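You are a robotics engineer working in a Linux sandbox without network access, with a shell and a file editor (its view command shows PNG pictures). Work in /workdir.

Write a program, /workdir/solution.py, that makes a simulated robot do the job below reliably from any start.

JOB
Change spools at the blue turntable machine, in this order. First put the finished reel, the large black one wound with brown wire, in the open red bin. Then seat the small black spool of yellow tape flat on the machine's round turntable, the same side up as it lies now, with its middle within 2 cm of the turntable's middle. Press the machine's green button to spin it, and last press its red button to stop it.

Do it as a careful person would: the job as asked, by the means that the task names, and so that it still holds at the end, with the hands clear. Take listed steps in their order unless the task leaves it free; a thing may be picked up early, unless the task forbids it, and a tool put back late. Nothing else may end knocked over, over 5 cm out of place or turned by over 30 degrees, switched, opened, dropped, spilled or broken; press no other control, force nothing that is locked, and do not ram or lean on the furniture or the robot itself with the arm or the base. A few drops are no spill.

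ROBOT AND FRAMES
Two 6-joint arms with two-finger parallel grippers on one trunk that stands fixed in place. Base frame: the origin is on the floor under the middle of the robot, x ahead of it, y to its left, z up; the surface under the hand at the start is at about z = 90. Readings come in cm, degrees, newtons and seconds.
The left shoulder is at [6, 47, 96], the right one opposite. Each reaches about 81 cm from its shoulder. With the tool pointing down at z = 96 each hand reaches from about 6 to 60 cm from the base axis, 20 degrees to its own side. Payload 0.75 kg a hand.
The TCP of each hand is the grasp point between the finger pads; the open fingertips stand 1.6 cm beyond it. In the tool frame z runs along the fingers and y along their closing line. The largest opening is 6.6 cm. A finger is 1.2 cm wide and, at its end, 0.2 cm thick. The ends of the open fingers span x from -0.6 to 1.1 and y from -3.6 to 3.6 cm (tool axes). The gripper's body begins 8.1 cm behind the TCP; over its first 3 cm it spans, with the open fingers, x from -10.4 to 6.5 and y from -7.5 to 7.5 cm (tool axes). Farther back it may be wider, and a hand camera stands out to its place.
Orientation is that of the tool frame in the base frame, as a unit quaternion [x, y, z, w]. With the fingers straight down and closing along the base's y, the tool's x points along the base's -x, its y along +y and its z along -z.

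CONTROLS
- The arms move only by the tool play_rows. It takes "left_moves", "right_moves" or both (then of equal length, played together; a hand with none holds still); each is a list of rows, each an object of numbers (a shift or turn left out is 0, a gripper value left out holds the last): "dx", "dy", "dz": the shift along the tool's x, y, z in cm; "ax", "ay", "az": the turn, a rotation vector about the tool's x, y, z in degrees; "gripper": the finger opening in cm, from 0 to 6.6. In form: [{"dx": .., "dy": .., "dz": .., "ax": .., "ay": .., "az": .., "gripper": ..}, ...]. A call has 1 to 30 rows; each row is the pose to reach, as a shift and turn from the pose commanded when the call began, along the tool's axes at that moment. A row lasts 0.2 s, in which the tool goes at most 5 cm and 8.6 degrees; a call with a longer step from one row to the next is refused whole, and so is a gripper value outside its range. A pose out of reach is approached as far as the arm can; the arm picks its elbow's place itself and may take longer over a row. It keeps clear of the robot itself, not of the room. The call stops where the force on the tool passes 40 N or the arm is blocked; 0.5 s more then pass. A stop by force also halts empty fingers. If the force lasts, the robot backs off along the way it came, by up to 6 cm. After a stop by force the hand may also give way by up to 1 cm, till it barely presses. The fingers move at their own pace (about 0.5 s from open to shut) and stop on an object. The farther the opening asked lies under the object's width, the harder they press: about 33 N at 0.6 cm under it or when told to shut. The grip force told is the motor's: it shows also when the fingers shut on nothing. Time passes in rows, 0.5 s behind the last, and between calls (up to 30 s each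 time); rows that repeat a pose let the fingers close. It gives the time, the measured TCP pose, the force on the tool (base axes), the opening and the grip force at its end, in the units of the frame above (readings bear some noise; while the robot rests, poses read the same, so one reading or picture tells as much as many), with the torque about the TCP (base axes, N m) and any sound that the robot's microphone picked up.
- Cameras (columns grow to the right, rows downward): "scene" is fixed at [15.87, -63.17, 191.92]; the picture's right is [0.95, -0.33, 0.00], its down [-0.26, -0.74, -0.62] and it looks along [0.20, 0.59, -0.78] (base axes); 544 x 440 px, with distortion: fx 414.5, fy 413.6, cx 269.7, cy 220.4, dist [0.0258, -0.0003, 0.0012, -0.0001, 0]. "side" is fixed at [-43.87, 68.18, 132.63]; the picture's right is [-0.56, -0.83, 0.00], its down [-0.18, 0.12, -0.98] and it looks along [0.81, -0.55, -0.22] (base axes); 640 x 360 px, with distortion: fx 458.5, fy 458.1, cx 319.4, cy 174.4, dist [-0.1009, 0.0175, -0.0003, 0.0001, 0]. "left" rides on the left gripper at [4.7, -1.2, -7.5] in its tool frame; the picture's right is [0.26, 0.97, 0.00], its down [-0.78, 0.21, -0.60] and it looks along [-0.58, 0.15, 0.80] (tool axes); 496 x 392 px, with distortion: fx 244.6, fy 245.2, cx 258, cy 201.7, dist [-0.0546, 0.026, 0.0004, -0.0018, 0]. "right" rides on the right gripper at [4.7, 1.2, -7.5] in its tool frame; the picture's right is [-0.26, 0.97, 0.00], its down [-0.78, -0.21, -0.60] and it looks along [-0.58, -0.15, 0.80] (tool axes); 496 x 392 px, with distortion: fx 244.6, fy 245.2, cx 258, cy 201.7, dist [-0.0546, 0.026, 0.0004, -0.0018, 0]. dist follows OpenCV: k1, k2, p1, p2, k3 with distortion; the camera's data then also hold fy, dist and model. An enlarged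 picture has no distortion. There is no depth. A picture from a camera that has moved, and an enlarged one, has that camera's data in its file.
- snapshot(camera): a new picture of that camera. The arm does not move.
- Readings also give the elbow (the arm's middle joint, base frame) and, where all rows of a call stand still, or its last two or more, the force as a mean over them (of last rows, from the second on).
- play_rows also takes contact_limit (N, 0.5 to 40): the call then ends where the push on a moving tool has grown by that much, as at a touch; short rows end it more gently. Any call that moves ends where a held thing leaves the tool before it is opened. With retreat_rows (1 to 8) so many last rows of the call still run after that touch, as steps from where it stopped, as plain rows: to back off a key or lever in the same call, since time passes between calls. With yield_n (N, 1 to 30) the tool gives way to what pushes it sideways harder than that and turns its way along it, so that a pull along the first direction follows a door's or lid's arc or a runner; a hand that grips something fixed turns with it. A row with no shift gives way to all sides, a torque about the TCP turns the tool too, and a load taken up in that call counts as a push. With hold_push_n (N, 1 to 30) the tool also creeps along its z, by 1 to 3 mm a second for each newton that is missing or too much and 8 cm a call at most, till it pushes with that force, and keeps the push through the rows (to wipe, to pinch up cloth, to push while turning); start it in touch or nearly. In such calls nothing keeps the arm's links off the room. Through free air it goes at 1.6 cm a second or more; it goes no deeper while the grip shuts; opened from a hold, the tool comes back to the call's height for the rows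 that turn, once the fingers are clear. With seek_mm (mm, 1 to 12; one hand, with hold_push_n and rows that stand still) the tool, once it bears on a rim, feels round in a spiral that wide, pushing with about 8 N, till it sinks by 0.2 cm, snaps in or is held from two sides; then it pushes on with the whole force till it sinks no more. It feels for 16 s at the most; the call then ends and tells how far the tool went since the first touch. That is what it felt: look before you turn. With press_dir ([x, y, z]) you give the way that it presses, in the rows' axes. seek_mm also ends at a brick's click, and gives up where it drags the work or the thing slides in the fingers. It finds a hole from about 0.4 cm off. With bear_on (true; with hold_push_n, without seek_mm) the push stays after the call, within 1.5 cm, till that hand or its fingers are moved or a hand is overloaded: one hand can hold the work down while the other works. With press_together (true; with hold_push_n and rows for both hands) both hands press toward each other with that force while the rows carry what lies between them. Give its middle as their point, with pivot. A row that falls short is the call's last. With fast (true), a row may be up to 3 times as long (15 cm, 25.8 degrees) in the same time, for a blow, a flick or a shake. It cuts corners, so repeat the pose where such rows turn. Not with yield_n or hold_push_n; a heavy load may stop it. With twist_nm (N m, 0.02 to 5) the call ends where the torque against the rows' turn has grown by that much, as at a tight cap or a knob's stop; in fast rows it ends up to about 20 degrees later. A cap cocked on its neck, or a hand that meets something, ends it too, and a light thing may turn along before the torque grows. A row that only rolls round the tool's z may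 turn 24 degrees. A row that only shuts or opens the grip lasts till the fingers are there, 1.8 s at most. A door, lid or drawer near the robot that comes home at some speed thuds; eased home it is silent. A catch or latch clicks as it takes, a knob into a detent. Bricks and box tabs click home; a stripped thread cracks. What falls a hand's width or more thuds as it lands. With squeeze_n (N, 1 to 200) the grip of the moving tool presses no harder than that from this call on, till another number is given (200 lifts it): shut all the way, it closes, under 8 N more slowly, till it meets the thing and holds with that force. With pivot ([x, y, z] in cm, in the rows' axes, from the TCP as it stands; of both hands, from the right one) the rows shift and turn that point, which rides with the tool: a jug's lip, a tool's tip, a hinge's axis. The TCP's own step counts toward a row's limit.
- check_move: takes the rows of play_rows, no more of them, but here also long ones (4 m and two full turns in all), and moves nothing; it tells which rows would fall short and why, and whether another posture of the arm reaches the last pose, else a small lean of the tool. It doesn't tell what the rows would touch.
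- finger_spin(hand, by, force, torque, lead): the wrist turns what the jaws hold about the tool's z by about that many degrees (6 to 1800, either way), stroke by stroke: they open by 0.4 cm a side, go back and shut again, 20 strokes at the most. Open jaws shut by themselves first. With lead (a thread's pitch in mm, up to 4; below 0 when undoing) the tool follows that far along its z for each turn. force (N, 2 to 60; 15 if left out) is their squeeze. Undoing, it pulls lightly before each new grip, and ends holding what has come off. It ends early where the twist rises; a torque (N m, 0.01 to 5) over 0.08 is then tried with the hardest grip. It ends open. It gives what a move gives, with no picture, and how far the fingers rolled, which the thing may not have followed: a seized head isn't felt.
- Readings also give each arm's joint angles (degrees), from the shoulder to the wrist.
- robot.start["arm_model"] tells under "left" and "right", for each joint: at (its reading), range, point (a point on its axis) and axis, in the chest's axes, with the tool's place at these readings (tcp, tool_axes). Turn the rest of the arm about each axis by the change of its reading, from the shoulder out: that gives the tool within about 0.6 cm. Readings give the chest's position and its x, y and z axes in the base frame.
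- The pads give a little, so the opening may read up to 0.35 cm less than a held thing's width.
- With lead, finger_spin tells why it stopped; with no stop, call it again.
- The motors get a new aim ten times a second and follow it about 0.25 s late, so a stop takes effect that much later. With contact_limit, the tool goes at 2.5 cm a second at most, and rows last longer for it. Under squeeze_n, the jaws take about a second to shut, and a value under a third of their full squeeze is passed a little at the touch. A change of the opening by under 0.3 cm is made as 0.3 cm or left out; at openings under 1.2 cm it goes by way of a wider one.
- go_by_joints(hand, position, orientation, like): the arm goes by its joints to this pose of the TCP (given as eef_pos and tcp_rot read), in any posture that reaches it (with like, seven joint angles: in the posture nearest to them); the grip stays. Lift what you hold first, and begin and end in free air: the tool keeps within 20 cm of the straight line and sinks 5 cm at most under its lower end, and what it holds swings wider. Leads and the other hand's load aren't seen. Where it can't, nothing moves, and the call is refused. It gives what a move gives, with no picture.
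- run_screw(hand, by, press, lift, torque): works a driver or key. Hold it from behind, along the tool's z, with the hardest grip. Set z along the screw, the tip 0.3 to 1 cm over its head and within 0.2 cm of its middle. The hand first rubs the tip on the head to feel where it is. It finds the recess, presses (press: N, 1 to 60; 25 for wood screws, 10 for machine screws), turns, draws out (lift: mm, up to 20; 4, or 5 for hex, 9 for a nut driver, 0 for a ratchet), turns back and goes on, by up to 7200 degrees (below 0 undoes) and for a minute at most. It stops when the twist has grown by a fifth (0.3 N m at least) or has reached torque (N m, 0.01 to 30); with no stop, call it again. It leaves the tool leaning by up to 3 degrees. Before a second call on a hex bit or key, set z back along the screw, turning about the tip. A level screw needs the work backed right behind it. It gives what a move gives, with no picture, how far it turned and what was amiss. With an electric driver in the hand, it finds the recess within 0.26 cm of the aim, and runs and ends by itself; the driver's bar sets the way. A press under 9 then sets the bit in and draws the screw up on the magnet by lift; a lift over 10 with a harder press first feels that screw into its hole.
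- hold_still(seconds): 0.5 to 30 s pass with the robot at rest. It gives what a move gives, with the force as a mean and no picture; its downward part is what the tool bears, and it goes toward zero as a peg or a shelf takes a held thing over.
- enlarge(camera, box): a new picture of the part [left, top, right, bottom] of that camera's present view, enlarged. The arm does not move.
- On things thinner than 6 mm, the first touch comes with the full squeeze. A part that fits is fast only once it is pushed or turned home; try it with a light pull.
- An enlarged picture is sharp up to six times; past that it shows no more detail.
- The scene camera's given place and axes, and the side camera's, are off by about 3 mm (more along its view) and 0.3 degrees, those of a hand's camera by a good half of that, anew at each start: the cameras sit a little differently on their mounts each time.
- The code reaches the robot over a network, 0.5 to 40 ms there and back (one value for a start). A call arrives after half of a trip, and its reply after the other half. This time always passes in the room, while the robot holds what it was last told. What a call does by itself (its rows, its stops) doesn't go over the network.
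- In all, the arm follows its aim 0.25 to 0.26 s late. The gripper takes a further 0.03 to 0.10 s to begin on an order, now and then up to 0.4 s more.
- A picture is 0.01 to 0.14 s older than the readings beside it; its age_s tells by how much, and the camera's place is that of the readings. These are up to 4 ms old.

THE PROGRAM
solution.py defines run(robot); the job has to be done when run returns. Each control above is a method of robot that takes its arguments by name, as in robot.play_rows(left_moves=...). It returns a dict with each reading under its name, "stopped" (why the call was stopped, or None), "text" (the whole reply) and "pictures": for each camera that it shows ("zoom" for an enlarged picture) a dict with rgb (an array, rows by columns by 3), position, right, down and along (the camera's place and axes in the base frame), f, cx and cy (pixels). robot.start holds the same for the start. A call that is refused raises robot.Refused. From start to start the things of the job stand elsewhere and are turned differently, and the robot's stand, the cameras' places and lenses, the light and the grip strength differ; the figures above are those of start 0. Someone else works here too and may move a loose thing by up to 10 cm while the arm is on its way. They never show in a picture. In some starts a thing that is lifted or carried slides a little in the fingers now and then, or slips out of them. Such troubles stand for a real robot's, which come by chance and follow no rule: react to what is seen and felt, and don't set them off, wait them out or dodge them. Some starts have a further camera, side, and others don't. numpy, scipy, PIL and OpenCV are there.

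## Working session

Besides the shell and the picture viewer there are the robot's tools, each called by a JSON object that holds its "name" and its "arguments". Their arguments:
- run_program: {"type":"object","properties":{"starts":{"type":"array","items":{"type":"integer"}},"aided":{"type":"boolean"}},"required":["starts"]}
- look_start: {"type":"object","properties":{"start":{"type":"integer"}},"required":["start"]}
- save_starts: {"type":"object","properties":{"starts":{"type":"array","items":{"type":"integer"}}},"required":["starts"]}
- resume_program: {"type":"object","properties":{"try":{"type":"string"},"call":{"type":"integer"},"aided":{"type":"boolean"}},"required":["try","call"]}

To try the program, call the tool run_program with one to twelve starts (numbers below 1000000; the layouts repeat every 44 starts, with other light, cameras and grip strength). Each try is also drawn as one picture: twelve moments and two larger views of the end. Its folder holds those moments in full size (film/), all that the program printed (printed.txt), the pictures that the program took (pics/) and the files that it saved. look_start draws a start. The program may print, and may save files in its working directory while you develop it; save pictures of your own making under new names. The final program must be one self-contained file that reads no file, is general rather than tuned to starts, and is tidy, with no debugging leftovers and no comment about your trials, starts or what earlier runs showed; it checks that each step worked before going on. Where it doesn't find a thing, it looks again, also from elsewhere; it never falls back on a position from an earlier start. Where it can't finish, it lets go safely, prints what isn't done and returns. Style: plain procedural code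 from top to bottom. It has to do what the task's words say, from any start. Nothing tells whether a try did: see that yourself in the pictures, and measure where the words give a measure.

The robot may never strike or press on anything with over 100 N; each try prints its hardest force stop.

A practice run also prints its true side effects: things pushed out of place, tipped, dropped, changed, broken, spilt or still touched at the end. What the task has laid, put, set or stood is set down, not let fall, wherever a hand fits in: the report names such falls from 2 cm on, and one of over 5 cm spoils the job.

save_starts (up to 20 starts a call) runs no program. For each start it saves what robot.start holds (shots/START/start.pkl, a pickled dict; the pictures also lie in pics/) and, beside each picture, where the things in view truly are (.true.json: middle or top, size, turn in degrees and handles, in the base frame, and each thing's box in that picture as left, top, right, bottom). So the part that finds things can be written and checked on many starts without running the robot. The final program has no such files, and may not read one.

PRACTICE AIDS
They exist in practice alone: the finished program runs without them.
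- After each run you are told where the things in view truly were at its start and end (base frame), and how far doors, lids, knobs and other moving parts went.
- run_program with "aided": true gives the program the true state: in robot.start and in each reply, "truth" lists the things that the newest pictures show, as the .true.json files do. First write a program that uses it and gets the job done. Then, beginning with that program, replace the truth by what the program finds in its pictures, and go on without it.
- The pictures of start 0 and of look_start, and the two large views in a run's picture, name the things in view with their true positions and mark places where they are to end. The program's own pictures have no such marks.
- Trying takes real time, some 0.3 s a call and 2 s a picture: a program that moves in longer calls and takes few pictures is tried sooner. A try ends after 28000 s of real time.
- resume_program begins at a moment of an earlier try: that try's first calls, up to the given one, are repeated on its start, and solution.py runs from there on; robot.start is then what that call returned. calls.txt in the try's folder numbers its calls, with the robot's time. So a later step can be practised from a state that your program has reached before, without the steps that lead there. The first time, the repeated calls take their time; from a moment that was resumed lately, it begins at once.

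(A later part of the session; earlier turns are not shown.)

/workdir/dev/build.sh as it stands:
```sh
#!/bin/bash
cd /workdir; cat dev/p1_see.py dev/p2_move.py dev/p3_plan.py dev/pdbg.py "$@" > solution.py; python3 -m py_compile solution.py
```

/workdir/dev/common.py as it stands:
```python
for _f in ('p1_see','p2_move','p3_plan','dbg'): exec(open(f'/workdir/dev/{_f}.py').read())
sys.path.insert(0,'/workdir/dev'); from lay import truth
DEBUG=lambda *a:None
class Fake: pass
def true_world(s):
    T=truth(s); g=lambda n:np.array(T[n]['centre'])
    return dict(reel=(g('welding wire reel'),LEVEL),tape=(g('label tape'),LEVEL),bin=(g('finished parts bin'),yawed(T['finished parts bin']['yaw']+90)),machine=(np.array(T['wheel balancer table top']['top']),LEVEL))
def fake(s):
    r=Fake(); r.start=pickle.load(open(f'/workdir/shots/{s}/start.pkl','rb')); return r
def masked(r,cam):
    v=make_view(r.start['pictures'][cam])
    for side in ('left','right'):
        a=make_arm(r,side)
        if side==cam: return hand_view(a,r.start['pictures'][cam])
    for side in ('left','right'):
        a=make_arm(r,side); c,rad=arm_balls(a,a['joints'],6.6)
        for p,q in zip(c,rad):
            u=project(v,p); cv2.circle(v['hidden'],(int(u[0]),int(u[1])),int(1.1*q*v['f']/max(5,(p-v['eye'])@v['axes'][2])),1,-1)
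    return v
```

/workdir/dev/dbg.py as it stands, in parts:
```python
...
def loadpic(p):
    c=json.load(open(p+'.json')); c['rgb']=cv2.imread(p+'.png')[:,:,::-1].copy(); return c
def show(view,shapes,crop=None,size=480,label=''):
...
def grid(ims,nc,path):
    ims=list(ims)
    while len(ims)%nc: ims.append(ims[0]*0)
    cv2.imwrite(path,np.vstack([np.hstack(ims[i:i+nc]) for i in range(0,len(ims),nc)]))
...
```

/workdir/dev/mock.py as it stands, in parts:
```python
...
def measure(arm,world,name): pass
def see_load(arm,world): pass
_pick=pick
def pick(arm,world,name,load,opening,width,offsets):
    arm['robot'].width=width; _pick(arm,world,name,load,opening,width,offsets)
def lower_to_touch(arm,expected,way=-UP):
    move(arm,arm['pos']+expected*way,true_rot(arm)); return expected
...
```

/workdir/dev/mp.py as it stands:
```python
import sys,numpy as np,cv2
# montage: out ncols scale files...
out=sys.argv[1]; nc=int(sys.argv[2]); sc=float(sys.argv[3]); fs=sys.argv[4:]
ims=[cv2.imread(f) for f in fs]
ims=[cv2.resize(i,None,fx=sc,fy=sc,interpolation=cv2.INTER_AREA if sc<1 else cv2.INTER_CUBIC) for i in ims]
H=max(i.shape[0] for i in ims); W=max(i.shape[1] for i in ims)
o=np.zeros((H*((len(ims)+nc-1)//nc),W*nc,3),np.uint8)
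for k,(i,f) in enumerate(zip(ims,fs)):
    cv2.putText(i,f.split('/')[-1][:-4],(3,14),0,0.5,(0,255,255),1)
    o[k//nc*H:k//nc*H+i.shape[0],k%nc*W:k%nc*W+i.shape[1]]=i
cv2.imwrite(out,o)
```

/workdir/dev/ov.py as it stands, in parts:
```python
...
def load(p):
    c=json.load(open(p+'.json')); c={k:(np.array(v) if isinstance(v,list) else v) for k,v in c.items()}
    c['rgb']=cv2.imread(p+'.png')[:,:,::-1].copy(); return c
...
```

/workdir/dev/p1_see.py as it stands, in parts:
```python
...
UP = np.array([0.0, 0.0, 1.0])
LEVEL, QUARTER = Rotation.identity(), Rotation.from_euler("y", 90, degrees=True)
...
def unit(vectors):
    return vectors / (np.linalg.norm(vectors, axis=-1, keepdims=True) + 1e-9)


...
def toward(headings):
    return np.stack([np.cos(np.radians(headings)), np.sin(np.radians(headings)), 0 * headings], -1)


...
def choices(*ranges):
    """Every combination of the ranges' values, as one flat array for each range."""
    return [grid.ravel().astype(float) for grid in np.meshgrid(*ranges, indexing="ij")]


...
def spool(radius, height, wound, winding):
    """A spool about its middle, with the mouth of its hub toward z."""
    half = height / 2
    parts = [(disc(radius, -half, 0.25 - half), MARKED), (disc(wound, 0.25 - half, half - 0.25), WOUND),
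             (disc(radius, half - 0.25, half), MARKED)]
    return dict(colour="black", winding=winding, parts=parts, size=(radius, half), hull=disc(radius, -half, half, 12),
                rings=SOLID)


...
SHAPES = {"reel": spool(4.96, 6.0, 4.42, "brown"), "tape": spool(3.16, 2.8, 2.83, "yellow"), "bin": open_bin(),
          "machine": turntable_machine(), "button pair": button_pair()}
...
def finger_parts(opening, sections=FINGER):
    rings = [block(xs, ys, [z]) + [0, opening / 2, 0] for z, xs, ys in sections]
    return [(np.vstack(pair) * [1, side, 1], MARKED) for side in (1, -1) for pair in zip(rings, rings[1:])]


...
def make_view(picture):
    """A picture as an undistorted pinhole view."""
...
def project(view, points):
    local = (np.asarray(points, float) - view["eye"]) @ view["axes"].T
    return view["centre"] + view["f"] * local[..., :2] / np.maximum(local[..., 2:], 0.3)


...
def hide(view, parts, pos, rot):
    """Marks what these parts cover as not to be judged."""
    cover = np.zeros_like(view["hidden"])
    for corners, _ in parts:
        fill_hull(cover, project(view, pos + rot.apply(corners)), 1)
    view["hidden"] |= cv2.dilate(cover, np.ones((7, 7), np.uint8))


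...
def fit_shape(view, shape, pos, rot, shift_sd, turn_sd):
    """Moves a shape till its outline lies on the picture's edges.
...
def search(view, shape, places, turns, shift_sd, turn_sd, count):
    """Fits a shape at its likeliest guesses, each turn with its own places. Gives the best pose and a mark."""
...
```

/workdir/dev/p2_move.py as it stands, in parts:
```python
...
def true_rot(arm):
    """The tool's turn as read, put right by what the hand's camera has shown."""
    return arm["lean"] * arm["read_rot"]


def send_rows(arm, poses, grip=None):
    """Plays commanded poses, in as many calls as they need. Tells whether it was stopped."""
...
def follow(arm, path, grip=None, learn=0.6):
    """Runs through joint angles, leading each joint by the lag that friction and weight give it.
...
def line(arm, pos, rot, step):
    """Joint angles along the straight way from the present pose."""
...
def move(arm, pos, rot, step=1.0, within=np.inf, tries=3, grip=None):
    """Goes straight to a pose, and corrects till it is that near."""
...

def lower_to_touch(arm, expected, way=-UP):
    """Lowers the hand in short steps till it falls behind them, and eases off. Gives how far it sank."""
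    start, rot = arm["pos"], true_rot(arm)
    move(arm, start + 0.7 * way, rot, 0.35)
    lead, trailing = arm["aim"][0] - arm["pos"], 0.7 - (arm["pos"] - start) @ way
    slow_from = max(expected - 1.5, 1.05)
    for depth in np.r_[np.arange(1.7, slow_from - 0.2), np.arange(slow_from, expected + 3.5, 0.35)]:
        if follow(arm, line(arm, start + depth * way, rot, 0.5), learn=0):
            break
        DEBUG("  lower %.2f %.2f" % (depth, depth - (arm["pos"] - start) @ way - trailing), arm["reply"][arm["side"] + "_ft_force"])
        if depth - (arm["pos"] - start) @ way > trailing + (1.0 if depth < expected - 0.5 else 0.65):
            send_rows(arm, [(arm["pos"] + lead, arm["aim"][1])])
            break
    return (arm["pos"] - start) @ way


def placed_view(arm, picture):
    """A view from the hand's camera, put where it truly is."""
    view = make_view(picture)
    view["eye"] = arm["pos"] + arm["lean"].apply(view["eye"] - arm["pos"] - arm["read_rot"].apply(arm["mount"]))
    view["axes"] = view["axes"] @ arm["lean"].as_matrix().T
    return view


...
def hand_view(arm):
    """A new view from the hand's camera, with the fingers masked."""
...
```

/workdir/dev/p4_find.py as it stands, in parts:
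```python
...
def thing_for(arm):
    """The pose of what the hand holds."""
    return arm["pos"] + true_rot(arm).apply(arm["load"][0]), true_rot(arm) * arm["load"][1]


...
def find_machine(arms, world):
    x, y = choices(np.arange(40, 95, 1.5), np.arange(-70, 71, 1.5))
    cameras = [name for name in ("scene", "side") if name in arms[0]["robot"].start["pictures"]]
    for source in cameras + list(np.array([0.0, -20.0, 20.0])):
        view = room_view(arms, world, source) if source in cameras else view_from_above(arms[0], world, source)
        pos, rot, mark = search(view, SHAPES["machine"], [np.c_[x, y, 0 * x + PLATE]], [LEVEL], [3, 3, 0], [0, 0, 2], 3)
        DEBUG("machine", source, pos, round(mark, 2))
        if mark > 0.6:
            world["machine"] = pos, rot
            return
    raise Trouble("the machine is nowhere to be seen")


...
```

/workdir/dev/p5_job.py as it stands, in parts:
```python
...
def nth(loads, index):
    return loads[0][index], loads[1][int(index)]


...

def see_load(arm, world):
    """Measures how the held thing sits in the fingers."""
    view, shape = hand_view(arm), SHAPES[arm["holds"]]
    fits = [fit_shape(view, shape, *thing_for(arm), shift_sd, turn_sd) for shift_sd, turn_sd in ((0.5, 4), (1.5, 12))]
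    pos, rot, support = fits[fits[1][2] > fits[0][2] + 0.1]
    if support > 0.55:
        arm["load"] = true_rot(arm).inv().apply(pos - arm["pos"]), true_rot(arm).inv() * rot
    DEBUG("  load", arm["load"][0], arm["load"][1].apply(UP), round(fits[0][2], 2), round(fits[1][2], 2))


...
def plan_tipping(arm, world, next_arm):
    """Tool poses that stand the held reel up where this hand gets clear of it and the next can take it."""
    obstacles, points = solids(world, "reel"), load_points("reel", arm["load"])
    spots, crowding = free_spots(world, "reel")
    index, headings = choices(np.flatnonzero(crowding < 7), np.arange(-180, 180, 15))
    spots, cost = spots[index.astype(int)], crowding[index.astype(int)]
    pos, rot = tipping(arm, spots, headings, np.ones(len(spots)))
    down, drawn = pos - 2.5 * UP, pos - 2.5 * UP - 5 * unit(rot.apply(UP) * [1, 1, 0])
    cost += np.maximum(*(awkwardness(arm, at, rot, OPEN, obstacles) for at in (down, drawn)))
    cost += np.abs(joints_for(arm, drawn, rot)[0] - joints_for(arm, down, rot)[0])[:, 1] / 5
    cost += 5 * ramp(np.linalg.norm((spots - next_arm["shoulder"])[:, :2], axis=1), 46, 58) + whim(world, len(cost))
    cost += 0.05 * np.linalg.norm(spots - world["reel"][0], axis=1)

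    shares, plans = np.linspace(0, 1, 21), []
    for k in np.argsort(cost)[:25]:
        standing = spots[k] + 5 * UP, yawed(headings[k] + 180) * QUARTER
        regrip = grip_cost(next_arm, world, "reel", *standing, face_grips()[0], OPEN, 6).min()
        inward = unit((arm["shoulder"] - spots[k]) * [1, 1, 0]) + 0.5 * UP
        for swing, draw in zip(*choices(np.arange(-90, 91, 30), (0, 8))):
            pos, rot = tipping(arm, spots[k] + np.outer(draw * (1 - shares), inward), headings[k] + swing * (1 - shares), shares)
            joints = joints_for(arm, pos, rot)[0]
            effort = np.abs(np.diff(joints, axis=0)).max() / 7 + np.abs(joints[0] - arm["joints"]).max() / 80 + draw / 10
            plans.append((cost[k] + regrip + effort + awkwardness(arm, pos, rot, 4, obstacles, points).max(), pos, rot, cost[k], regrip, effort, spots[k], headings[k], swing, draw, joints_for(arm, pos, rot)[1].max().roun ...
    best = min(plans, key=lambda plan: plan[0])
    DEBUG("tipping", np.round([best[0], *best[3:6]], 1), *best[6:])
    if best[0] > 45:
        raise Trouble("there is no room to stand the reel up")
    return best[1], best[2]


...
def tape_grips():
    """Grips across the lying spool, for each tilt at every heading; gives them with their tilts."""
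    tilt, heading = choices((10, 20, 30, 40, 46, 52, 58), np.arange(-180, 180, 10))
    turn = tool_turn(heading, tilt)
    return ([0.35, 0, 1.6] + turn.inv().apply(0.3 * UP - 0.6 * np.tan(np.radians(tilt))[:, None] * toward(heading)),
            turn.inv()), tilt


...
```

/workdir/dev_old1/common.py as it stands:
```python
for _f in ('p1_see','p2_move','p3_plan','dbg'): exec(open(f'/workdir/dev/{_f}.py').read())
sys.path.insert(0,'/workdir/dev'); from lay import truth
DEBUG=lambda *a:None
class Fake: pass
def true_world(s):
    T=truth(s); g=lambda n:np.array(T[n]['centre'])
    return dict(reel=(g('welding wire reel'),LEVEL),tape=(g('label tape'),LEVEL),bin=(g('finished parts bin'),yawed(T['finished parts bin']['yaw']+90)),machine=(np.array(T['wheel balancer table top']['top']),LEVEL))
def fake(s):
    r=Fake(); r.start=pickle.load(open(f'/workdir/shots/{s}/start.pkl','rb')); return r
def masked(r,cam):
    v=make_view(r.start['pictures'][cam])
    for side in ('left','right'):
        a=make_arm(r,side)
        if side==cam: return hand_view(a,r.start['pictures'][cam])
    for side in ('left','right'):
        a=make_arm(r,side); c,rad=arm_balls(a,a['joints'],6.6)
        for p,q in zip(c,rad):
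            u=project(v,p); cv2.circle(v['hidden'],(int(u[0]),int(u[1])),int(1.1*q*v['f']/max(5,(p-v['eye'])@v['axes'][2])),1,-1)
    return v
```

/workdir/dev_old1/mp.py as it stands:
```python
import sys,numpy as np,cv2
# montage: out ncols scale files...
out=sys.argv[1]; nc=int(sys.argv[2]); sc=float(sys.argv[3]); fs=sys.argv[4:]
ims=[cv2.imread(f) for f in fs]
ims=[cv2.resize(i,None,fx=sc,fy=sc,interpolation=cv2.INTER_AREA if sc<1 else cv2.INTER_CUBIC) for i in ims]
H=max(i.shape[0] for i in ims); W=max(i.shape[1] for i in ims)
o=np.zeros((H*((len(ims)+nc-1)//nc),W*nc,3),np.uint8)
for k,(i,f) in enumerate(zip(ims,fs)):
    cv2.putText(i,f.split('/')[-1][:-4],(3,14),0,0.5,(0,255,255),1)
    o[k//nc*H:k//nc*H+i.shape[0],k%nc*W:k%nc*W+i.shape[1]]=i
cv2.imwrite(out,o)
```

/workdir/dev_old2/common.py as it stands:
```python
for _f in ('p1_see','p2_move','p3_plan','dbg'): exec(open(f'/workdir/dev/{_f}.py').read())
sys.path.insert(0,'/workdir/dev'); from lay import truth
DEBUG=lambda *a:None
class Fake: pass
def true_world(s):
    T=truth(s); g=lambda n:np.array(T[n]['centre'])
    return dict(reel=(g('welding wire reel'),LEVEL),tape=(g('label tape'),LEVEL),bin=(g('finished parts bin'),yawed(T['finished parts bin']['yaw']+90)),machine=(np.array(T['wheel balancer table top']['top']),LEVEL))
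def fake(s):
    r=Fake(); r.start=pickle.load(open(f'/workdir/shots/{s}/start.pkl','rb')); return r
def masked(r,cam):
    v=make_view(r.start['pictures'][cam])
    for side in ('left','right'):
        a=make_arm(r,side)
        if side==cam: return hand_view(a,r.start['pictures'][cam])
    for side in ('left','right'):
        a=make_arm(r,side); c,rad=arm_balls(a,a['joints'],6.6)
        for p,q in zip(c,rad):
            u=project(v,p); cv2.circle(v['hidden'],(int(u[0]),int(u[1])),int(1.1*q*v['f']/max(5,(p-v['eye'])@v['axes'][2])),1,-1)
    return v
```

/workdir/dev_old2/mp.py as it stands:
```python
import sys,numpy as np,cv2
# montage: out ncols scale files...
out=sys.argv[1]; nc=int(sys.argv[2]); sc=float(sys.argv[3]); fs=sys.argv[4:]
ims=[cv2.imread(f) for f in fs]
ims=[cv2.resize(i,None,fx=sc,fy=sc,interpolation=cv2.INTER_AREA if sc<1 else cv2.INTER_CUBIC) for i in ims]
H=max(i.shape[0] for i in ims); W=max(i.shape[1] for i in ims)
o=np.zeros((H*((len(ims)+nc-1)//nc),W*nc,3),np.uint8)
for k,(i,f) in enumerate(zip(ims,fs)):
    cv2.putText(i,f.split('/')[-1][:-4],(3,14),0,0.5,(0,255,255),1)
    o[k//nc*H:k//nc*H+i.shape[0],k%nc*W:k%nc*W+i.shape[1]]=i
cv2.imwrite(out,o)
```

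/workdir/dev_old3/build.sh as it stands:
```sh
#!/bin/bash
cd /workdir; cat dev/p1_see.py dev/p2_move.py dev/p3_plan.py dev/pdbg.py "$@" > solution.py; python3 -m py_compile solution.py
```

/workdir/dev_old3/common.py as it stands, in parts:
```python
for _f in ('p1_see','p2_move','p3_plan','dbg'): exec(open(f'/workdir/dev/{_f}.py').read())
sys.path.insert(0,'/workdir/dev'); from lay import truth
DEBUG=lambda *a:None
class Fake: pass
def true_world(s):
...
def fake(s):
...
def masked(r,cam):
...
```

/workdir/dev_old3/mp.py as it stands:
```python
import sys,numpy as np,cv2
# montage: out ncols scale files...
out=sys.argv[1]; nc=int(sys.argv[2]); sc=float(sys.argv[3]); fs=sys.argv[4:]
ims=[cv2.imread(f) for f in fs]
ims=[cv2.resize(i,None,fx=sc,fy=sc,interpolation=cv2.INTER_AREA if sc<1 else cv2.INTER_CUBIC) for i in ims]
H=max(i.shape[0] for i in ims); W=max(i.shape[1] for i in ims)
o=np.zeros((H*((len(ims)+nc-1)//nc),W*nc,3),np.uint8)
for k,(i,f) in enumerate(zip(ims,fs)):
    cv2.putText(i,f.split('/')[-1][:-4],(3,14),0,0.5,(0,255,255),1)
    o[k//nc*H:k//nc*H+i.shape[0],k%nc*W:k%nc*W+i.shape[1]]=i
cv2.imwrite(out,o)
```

View /workdir/v/y.png

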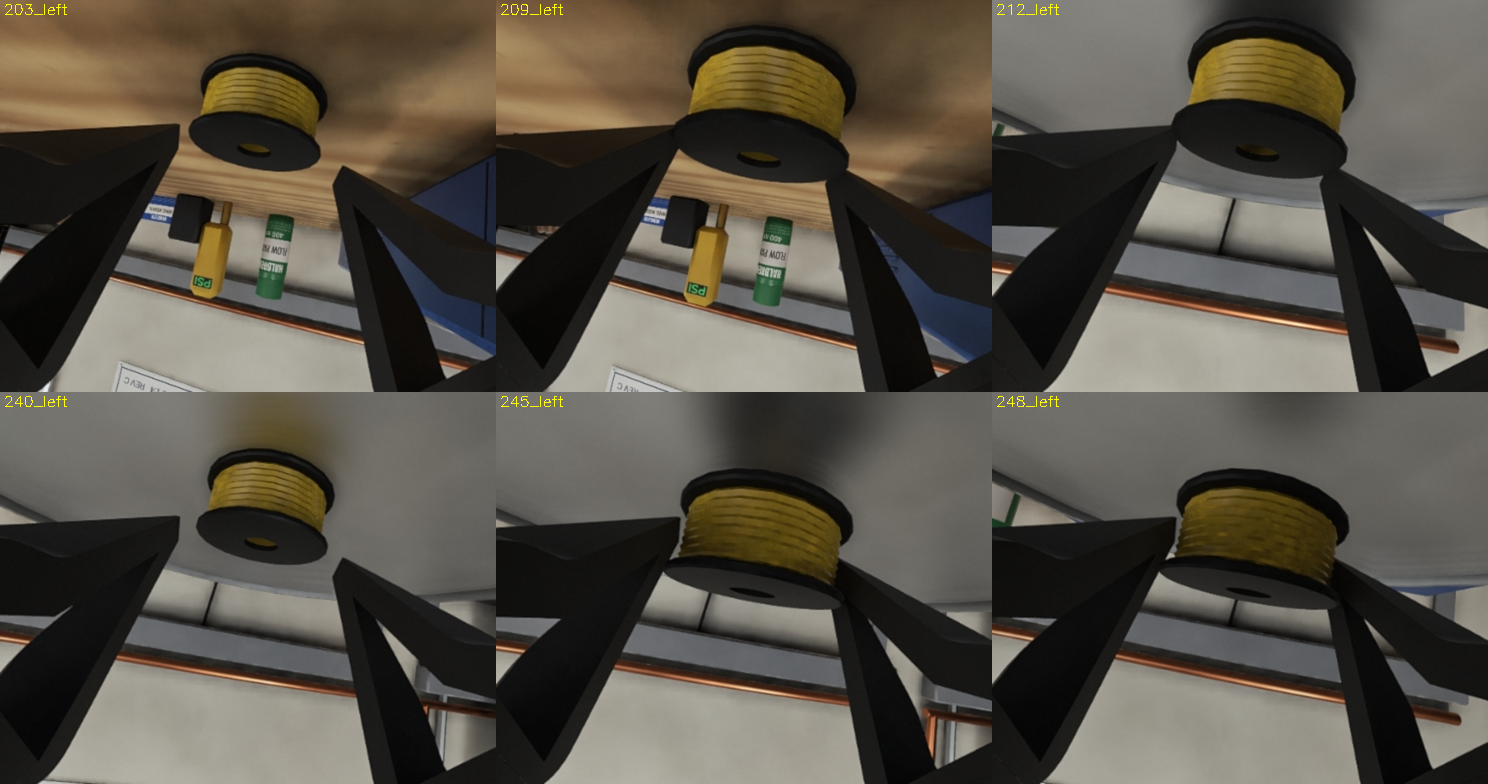

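```bash
cd /workdir && cat > dev/t_under.py <<'EOF'
exec(open('/workdir/dev/common.py').read())
ims=[]
for f,p in (('019_start13/pics/051_zoom',(35.76,-13.05,94.86)),('020_start14/pics/154_zoom',(44.4,-44.9,95)),('020_start14/pics/101_zoom',(48.5,-38.15,93)),('020_start14/pics/011_zoom',(58.5,-13.3,93))):
    v=make_view(loadpic('/workdir/runs/'+f)); u=project(v,p).astype(int); im=cv2.imread('/workdir/runs/'+f+'.png')
    im=im[max(u[1]-55,0):u[1]+55,max(u[0]-55,0):u[0]+55]; im=(255*(im/255.)**0.55).astype(np.uint8); ims.append(cv2.resize(im,(330,330),interpolation=cv2.INTER_CUBIC))
grid(ims,4,'/workdir/v/x.png')
EOF
python3 dev/t_under.py; python3 - <<'EOF'
import pickle
print([s for s in range(32) if 'side' not in pickle.load(open(f'/workdir/shots/{s}/start.pkl','rb'))['pictures']])
EOF
grep -n "tipping\|load" runs/019_start13/log.txt | head -3
```

```text
[]
21:  load [1.1  2.88 3.09] [-0.33 -0.   -0.94] 0.96 0.94
22:tipping [2.5 1.  0.1 0.9] [ 35.61 -12.1   90.  ] -30.0 -30
24:  load [0.91 2.93 3.25] [-0.26  0.01 -0.97] 0.97 0.94
```

View /workdir/v/x.png

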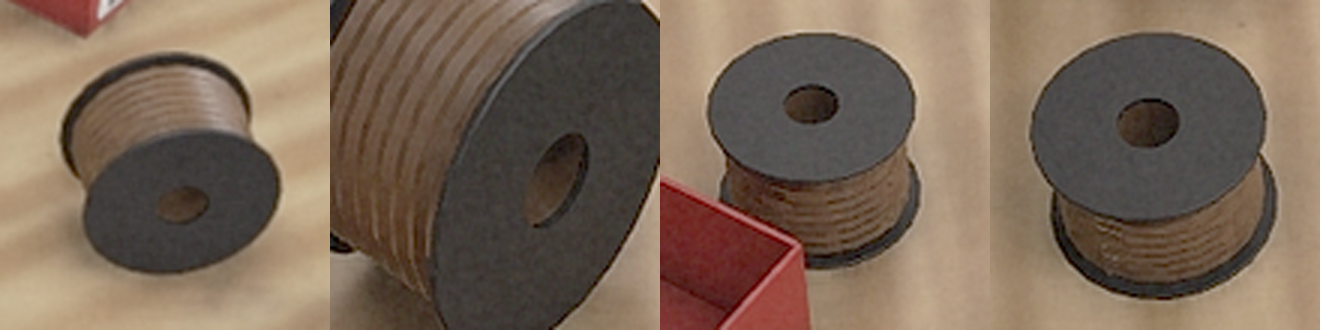

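```bash
cd /workdir && python3 - <<'EOF'
import json,numpy as np
for f,p,h in (('019_start13/pics/051_zoom',(35.76,-13.05,94.86),154),('020_start14/pics/154_zoom',(44.4,-44.9,95),130)):
    e=np.array(json.load(open('/workdir/runs/'+f+'.json'))['position']); d=e-np.array(p); print(e,(d[:2]/np.linalg.norm(d))@[np.cos(np.radians(h)),np.sin(np.radians(h))])
EOF
ls runs/020_start7/film; python3 - <<'EOF'
import pickle
for s in range(0,32): print(s,[round(x) for x in pickle.load(open(f'/workdir/shots/{s}/start.pkl','rb'))['pictures']['scene']['position']],end='; ')
EOF
```

```text
[-26.61  54.15 176.66] 0.6959888972009468
[ 53.43  62.97 191.4 ] 0.5300376699405912
00_0s.png
01_13s.png
02_20s.png
03_40s.png
04_58s.png
05_72s.png
06_89s.png
07_98s.png
08_120s.png
09_142s.png
10_159s.png
11_173s.png
0 [16, -63, 192]; 1 [41, -59, 186]; 2 [36, -73, 171]; 3 [-24, 33, 190]; 4 [51, -90, 211]; 5 [18, 63, 187]; 6 [29, -64, 181]; 7 [28, 122, 179]; 8 [41, -79, 178]; 9 [-29, 48, 181]; 10 [-27, -108, 225]; 11 [21, -55, 192]; 12 [39, 82, 173]; 13 [-27, 54, 177]; 14 [53, 63, 191]; 15 [-45, 48, 215]; 16 [30, 64, 188]; 17 [49, -109, 192]; 18 [29, -72, 172]; 19 [39, -64, 187]; 20 [-26, 48, 180]; 21 [21, -95, 212]; 22 [45, 68, 192]; 23 [27, -58, 187]; 24 [-18, 55, 181]; 25 [20, -66, 179]; 26 [29, -68, 188]; 27 [-19, 49, 180]; 28 [42, 70, 179]; 29 [47, -84, 214]; 30 [-21, 50, 178]; 31 [34, -71, 172]; 
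```

```bash
cd /workdir && cat > dev/t_under.py <<'EOF'
exec(open('/workdir/dev/common.py').read())
import re
ims=[]
for d in sorted(glob.glob('/workdir/runs/0[12][890]_start*')):
    if not os.path.exists(d+'/log.txt') or d.split('/')[-1][:3] not in ('018','019','020'): continue
    L=open(d+'/log.txt').read()
    if L.count('tipping')!=1 or 'slipped' in L: continue
    m=re.search(r'tipping \[.*?\] \[(.*?)\] ([-\d.]+)',L); p=np.array(m[1].split(),float)+[0,0,5]; h=float(m[2])
    zs=sorted(glob.glob(d+'/pics/*_zoom.png'))
    for f in zs[1:2]:
        v=make_view(loadpic(f[:-4])); u=project(v,p); dot=unit(v['eye']-p)@toward(np.float64(h)); H,W=v['hidden'].shape
        if dot>0.15 and 20<u[0]<W-20 and 20<u[1]<H-20:
            w=int(9*v['f']/np.linalg.norm(v['eye']-p)); u=u.astype(int); im=cv2.imread(f)[max(u[1]-w,0):u[1]+w,max(u[0]-w,0):u[0]+w]
            ims.append(cv2.resize((255*(im/255.)**0.55).astype(np.uint8),(300,300),interpolation=cv2.INTER_CUBIC)); print(f,dot)
grid(ims[:4],4,'/workdir/v/x.png')
EOF
python3 dev/t_under.py
```

```text
/workdir/runs/018_start1/pics/056_zoom.png 0.19377755510425418
/workdir/runs/019_start18/pics/049_zoom.png 0.2778043833684987
/workdir/runs/019_start22/pics/058_zoom.png 0.756033015961148
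/workdir/runs/020_start29/pics/020_zoom.png 0.40503324754902836
```

View /workdir/v/x.png

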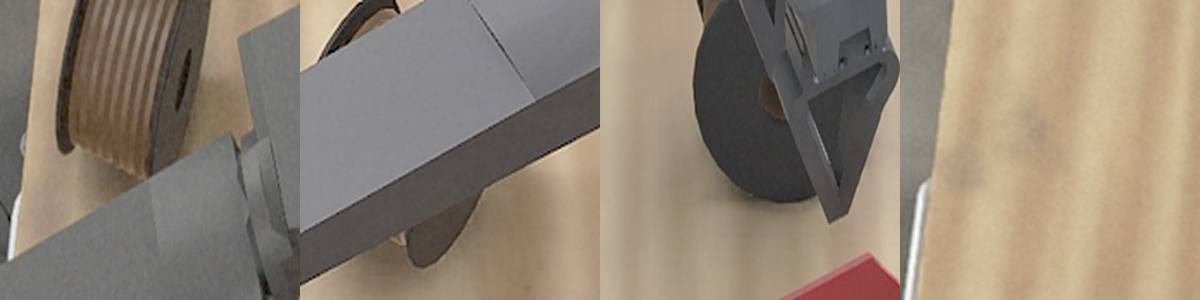

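```bash
cd /workdir && cat > dev/ed.py <<'EOF'
def sub(f,a,b,n=1):
    s=open(f).read(); assert s.count(a)>=1,(f,a); open(f,'w').write(s.replace(a,b) if n==0 else s.replace(a,b,n))
def between(f,a,b,new):
    s=open(f).read(); i=s.index(a); j=s.index(b,i); open(f,'w').write(s[:i]+new+s[j:])
P1,P2,P3,P4,P5=['/workdir/dev/'+n+'.py' for n in ('p1_see','p2_move','p3_plan','p4_find','p5_job')]
EOF
python3 - <<'EOF'
exec(open('/workdir/dev/ed.py').read())
sub(P1,'A spool about its middle, with the mouth of its hub toward z.','A spool about its middle, with its axis along z.')
between(P5,'def see_load','def pick','''def see_load(arm):
    """Measures how the held thing sits in the fingers; it may have slid along them."""
    view, shape, (pos, rot), tool = hand_view(arm), SHAPES[arm["holds"]], thing_for(arm), true_rot(arm)
    x, z = choices(*[np.arange(-2.0, 2.1)] * 2)
    best = 0.5
    for slide in sorted(np.c_[x, 0 * x, z], key=np.linalg.norm):
        found, turn, support = fit_shape(view, shape, pos + tool.apply(slide), rot, 0.5, 6)
        mark = support - 0.08 * np.linalg.norm(found - pos)
        if mark > best:
            best, arm["load"] = mark, (tool.inv().apply(found - arm["pos"]), tool.inv() * turn)
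        if best > 0.8:
            break
    DEBUG("  load", arm["load"][0], arm["load"][1].apply(UP), round(best, 2), slide)


''')
sub(P5,'see_load(arm, world)','see_load(arm)',0)
between(P2,'def lower_to_touch','def placed_view','''def lower_to_touch(arm, expected, way=-UP):
    """Lowers the hand in short steps till it falls behind them, and eases off. Gives how far it sank."""
    start, rot = arm["pos"], true_rot(arm)
    move(arm, start + 0.7 * way, rot, 0.35)
    trailing, slow_from = 0.7 - (arm["pos"] - start) @ way, max(expected - 1.5, 1.05)
    for depth in np.r_[np.arange(1.7, slow_from - 0.2), np.arange(slow_from, expected + 5, 0.35)]:
        if follow(arm, line(arm, start + depth * way, rot, 0.5), learn=0):
            break
        behind = depth - (arm["pos"] - start) @ way - trailing
        DEBUG("  lower %.2f %.2f" % (depth, behind), arm["reply"][arm["side"] + "_ft_force"], arm["pos"])
        if behind > (1.0 if depth < expected - 0.5 else 0.65):
            send_rows(arm, [(arm["aim"][0] - behind * way, arm["aim"][1])])
            break
    return (arm["pos"] - start) @ way


''')
sub(P5,'cost += 0.05 * np.linalg.norm(spots - world["reel"][0], axis=1)','cost += 0.08 * np.linalg.norm(spots - world["reel"][0], axis=1)')
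sub('/workdir/dev/mock.py','def see_load(arm,world)','def see_load(arm)')
EOF
cat > dev/t_load.py <<'EOF'
exec(open('/workdir/dev/common.py').read())
exec(open('/workdir/dev/p4_find.py').read()); exec(open('/workdir/dev/p5_job.py').read())
DEBUG=print
ims=[]
for n in (209,212,245,248):
    pic=loadpic(f'/workdir/runs/020_start14/pics/{n}_left'); v=make_view(pic)
    cam=Rotation.from_matrix(np.array([[0.26,0.97,0],[-0.78,0.21,-0.6],[-0.58,0.15,0.8]]))
    tool=Rotation.from_matrix(v['axes']).inv()*cam; p=v['eye']-tool.apply([4.7,-1.2,-7.5])
    hide(v,finger_parts(6.2),p,tool)
    loads,t=tape_grips(); k=np.flatnonzero(t==46)[0]
    arm=dict(pos=p,read_rot=tool,lean=LEVEL,holds='tape',load=nth(loads,k)); hand_view=lambda a:v
    print(arm['load'][0]); see_load(arm); ims.append(show(v,[(SHAPES['tape']['parts'],*thing_for(arm))],1.5,330))
grid(ims,4,'/workdir/v/x.png')
EOF
time python3 dev/t_load.py
```

```text
[0.57 0.   0.94]
  load [1.65 0.02 1.81] [-0.71  0.02 -0.7 ] 0.88 [1. 0. 0.]
[0.57 0.   0.94]
  load [1.88 0.06 1.9 ] [-0.72  0.01 -0.69] 0.63 [2. 0. 2.]
[0.57 0.   0.94]
  load [0.51 0.1  0.78] [-0.71  0.01 -0.7 ] 0.78 [2. 0. 2.]
[0.57 0.   0.94]
  load [0.46 0.09 0.86] [-0.71  0.   -0.7 ] 0.95 [0. 0. 0.]
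real	0m1.446s
user	0m1.574s
sys	0m0.054s
```

View /workdir/v/x.png

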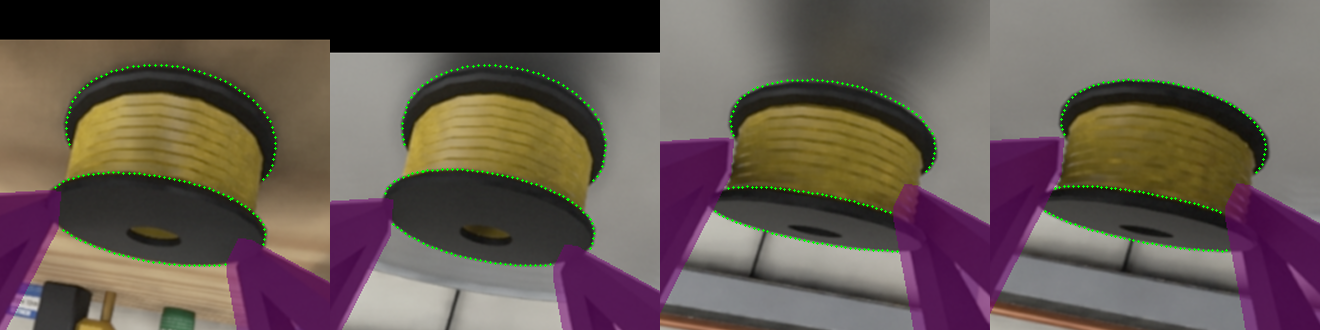

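```bash
cd /workdir && dev/build.sh dev/p4_find.py dev/p5_job.py && timeout 100 python3 dev/mock.py 10 && sed -i 's/cameras = \[name for name in ("scene", "side") if/cameras = [name for name in () if/' solution.py && grep -n "cameras = " solution.py
```

```text
Done.
10 calls 73 secs 7.0
706:    cameras = [name for name in () if name in arms[0]["robot"].start["pictures"]]
777:    cameras = [name for name in () if name in arms[0]["robot"].start["pictures"]]
```

{"name": "run_program", "arguments": {"starts": [10,21,23], "aided": true}}

```text
start 10: the program ran to its end; ended at 282 s after 163 calls; force stops 0; side effects: none; picture: runs/021_start10/film.png
truly, at the start (base frame, cm): welding wire reel middle [30.5, -15.3, 93.0], turned -160.0 degrees; finished parts bin middle [39.5, -31.2, 93.7], turned -82.0 degrees; label tape middle [28.0, -2.8, 91.4], turned 161.0 degrees; wheel balancer table top top [60.0, 35.0, 101.7], turned -90.0 degrees; wheel balancer start button middle [31.2, 21.4, 95.0], slid to -0.0 (shut 0.0, open 0.4); wheel balancer stop button middle [31.2, 16.6, 95.0], slid to -0.0 (shut 0.0, open 0.4); wheel balancer table middle [60.0, 35.0, 101.1], turned to 0.0 degrees (shut 0.0, open 360.0); aero bench drawer middle [43.3, -30.0, 77.3], slid to 0.0 (shut 0.0, open 35.1)
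truly, at the end (base frame, cm): welding wire reel middle [33.2, -10.5, 93.0], turned -161.0 degrees; finished parts bin middle [39.5, -31.2, 93.7], turned -82.0 degrees; label tape middle [28.0, -2.8, 91.4], turned 161.0 degrees; wheel balancer table top top [60.0, 35.0, 101.7], turned -90.0 degrees; wheel balancer start button middle [31.2, 21.4, 95.0], slid to -0.0 (shut 0.0, open 0.4); wheel balancer stop button middle [31.2, 16.6, 95.0], slid to -0.0 (shut 0.0, open 0.4)
truly, parts that move: wheel balancer start button slides from 0 (shut) to 4 (open) mm: -0 at the start, -0 to -0 on the way, -0 at the end; wheel balancer stop button slides from 0 (shut) to 4 (open) mm: -0 at the start, -0 to -0 on the way, -0 at the end; wheel balancer table turns from 0 (shut) to 360 (open) degrees: 0 at the start, 0 to 0 on the way, 0 at the end; aero bench drawer slides from 0 (shut) to 351 (open) mm: 0 at the start, 0 to 0 on the way, 0 at the end
Setback: the reel has moved
Setback: the reel is nowhere to be seen
Setback: the tape is nowhere to be seen
Setback: the tape is nowhere to be seen
Setback: the tape is nowhere to be seen
Setback: the reel is nowhere to be seen
Setback: the reel is nowhere to be seen
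Setback: the reel is nowhere to be seen
Setback: the tape is nowhere to be seen
Setback: the reel is nowhere to be seen
Not done: put the reel in the bin, seat the tape on the turntable, spin and stop the turntable

start 21: the program ran to its end; ended at 269 s after 166 calls; force stops 0; side effects: none; picture: runs/021_start21/film.png
truly, at the start (base frame, cm): welding wire reel middle [50.6, -26.2, 93.0], turned -33.0 degrees; finished parts bin middle [42.1, -50.7, 93.7], turned -91.0 degrees; label tape middle [32.4, 2.9, 91.4], turned -118.0 degrees; wheel balancer table top top [60.0, 35.0, 101.7], turned -90.0 degrees; wheel balancer start button middle [31.2, 21.4, 95.0], slid to -0.0 (shut 0.0, open 0.4); wheel balancer stop button middle [31.2, 16.6, 95.0], slid to -0.0 (shut 0.0, open 0.4); wheel balancer table middle [60.0, 35.0, 101.1], turned to 0.0 degrees (shut 0.0, open 360.0); aero bench drawer middle [43.3, -30.0, 77.3], slid to 0.0 (shut 0.0, open 35.1)
truly, at the end (base frame, cm): welding wire reel middle [50.6, -26.2, 93.0], turned -33.0 degrees; finished parts bin middle [42.1, -50.7, 93.7], turned -91.0 degrees; label tape middle [32.4, 2.9, 91.4], turned -118.0 degrees; wheel balancer table top top [60.0, 35.0, 101.7], turned -90.0 degrees; wheel balancer start button middle [31.2, 21.4, 95.0], slid to -0.0 (shut 0.0, open 0.4); wheel balancer stop button middle [31.2, 16.6, 95.0], slid to -0.0 (shut 0.0, open 0.4)
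truly, parts that move: wheel balancer start button slides from 0 (shut) to 4 (open) mm: -0 at the start, -0 to -0 on the way, -0 at the end; wheel balancer stop button slides from 0 (shut) to 4 (open) mm: -0 at the start, -0 to -0 on the way, -0 at the end; wheel balancer table turns from 0 (shut) to 360 (open) degrees: 0 at the start, 0 to 0 on the way, 0 at the end; aero bench drawer slides from 0 (shut) to 351 (open) mm: 0 at the start, 0 to 0 on the way, 0 at the end
Setback: the tape is nowhere to be seen
Setback: the tape is nowhere to be seen
Setback: the tape is nowhere to be seen
Setback: the tape is nowhere to be seen
Setback: the tape is nowhere to be seen
Setback: the tape is nowhere to be seen
Setback: the tape is nowhere to be seen
Setback: the tape is nowhere to be seen
Setback: the tape is nowhere to be seen
Setback: the tape is nowhere to be seen
Not done: put the reel in the bin, seat the tape on the turntable, spin and stop the turntable

start 23: the program ran to its end; ended at 651 s after 409 calls; force stops 5, the hardest at 44 N; side effects: none; picture: runs/021_start23/film.png
truly, at the start (base frame, cm): welding wire reel middle [52.1, -8.2, 93.0], turned -106.0 degrees; finished parts bin middle [39.6, -25.9, 93.7], turned -98.0 degrees; label tape middle [40.3, 5.2, 91.4], turned -146.0 degrees; wheel balancer table top top [60.0, 40.0, 101.7], turned -90.0 degrees; wheel balancer start button middle [31.2, 26.4, 95.0], slid to -0.0 (shut 0.0, open 0.4); wheel balancer stop button middle [31.2, 21.6, 95.0], slid to -0.0 (shut 0.0, open 0.4); wheel balancer table middle [60.0, 40.0, 101.1], turned to 0.0 degrees (shut 0.0, open 360.0)
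truly, at the end (base frame, cm): welding wire reel middle [39.8, -26.1, 95.3], turned 171.0 degrees; finished parts bin middle [39.6, -25.9, 93.7], turned -98.0 degrees; label tape middle [60.1, 41.6, 103.1], turned -149.0 degrees; wheel balancer table top top [60.0, 40.0, 101.7], turned -89.0 degrees; wheel balancer start button middle [31.2, 26.4, 95.0], slid to -0.0 (shut 0.0, open 0.4); wheel balancer stop button middle [31.2, 21.6, 95.0], slid to -0.0 (shut 0.0, open 0.4)
truly, parts that move: wheel balancer start button slides from 0 (shut) to 4 (open) mm: -0 at the start, -0 to -0 on the way, -0 at the end; wheel balancer stop button slides from 0 (shut) to 4 (open) mm: -0 at the start, -0 to -0 on the way, -0 at the end; wheel balancer table turns from 0 (shut) to 360 (open) degrees: 0 at the start, -1.9 to 1.4 on the way, 1.4 at the end; aero bench drawer slides from 0 (shut) to 351 (open) mm: 0 at the start, 0 to 0 on the way, 0 at the end
Setback: the hand met something
Setback: the hand met something
Setback: the hand met something
Setback: the fingers did not get round the tape
Setback: the hand met something
Setback: the button pair has moved
Setback: the button pair has moved
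Setback: the button pair has moved
Setback: the button pair has moved
Setback: the button pair has moved
Not done: spin and stop the turntable
```

```bash
cd /workdir && sed -n 3,45p runs/021_start21/log.txt | grep -v travel | cut -c1-200; echo; grep -E "machine|ERROR|survey|bench|plate" runs/021_start23/log.txt | cut -c1-200 | head -24; ls runs/021_start21/pics | grep png | head -14 | tr '\n' ' '; python3 dev/mp.py v/y.png 3 0.9 $(ls runs/021_start21/pics/*_{left,right}.png | sort | sed -n 3,8p)
```

```text
machine 0.0 [ 61.05  34.28 101.7 ] 0.73
survey 45.0 False ['bin', 'reel', 'tape']
  bench bin [ 42.4  -50.18  93.71] 1 False 0.96
  bench reel [ 50.09 -25.55  92.91] -3 False 0.98
  bench tape [ 50.57 -25.    91.4 ] 0 False 0.24
survey 25.0 False ['tape']
  bench tape [ 51.79 -22.2   91.4 ] 1 False 0.2
survey 5.0 False ['tape']
  bench tape [ 71.42 -29.4   91.4 ] 1 False 0.24
survey -15.0 False ['tape']
  bench tape [ 76.79 -55.94  91.4 ] 0 False 0.27
survey -12.996522987356862 True ['tape']
  plate [ 59.    31.9  103.99] 0.66 None 0.0
WORLD {'machine': array([ 61.05,  34.28, 101.7 ]), 'reel': array([ 50.09, -25.55,  92.91]), 'bin': array([ 42.4 , -50.18,  93.71])} [0. 0. 0.]
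ERROR {'machine': array([ 1.05, -0.72]), 'reel': array([-0.51,  0.65]), 'bin': array([0.3 , 0.52])}
TROUBLE the tape is nowhere to be seen
survey 45.0 False ['bin', 'reel', 'tape']
  bench bin [ 42.48 -50.17  93.68] 1 False 0.97
  bench reel [ 50.17 -25.51  92.9 ] 0 False 0.97
  bench tape [ 55.06 -24.14  91.4 ] 1 False 0.22
survey 25.0 False ['tape']
  bench tape [ 71.55 -28.61  91.4 ] 0 False 0.23
survey 5.0 False ['tape']
  bench tape [ 73.38 -28.98  91.39] -1 False 0.1
survey -15.0 False ['tape']
  bench tape [ 77.65 -68.59  91.4 ] -2 False 0.24
survey -12.996522987356862 True ['tape']
  plate [ 59.04  31.99 103.88] 0.68 None 0.0

machine 0.0 [ 61.64  43.01 101.7 ] 0.64
survey 45.0 False ['bin', 'reel', 'tape']
  bench bin [ 41.06 -27.66  93.74] -10 False 0.89
  bench reel [ 53.36 -10.44  92.86] 3 False 1.0
  bench tape [41.97  2.77 91.27] -2 False 0.97
WORLD {'machine': array([ 61.64,  43.01, 101.7 ]), 'reel': array([ 53.36, -10.44,  92.86]), 'bin': array([ 41.06, -27.66,  93.74]), 'tape': array([41.97,  2.77, 91.27])} [0. 0. 0.]
ERROR {'machine': array([1.64, 3.01]), 'reel': array([ 1.26, -2.24]), 'tape': array([ 1.67, -2.43]), 'bin': array([ 1.46, -1.76])}
survey 45.0 False ['bin', 'reel', 'tape']
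  bench bin [ 41.04 -27.69  93.76] -10 False 0.9
  bench reel [ 42.05 -28.68  94.97] 64 True 0.56
  bench tape [41.95  2.83 91.28] -2 False 0.97
WORLD {'machine': array([ 61.64,  43.01, 101.7 ]), 'reel': array([ 41.04, -27.69,  95.26]), 'bin': array([ 41.04, -27.69,  93.76]), 'tape': array([41.95,  2.83, 91.28])} [0. 0. 0.]
ERROR {'machine': array([1.64, 3.01]), 'reel': array([ 1.24, -1.59]), 'tape': array([ 1.65, -2.37]), 'bin': array([ 1.44, -1.79])}
survey 45.0 False ['bin', 'reel', 'tape']
  bench bin [ 41.1  -27.72  93.71] 169 False 0.75
  bench reel [ 41.68 -27.32  94.96] 80 True 0.51
  bench tape [42.01  2.83 91.28] 4 False 0.97
WORLD {'machine': array([ 61.64,  43.01, 101.7 ]), 'reel': array([ 41.1 , -27.72,  95.21]), 'bin': array([ 41.1 , -27.72,  93.71]), 'tape': array([42.01,  2.83, 91.28])} [0. 0. 0.]
ERROR {'machine': array([1.64, 3.01]), 'reel': array([ 1.3 , -1.62]), 'tape': array([ 1.71, -2.37]), 'bin': array([ 1.5 , -1.82])}
survey 45.0 False ['bin', 'reel', 'tape']
  bench bin [ 40.69 -28.29  93.77] 165 False 0.42
  bench reel [ 41.25 -27.28  94.96] 80 True 0.57
  bench tape [41.95  2.8  91.28] 4 False 0.97
survey 25.0 False ['bin', 'reel']
000_left.png 000_right.png 000_scene.png 000_side.png 011_left.png 015_right.png 017_right.png 020_right.png 022_right.png 024_left.png 025_scene.png 034_right.png 036_right.png 039_right.png 
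```

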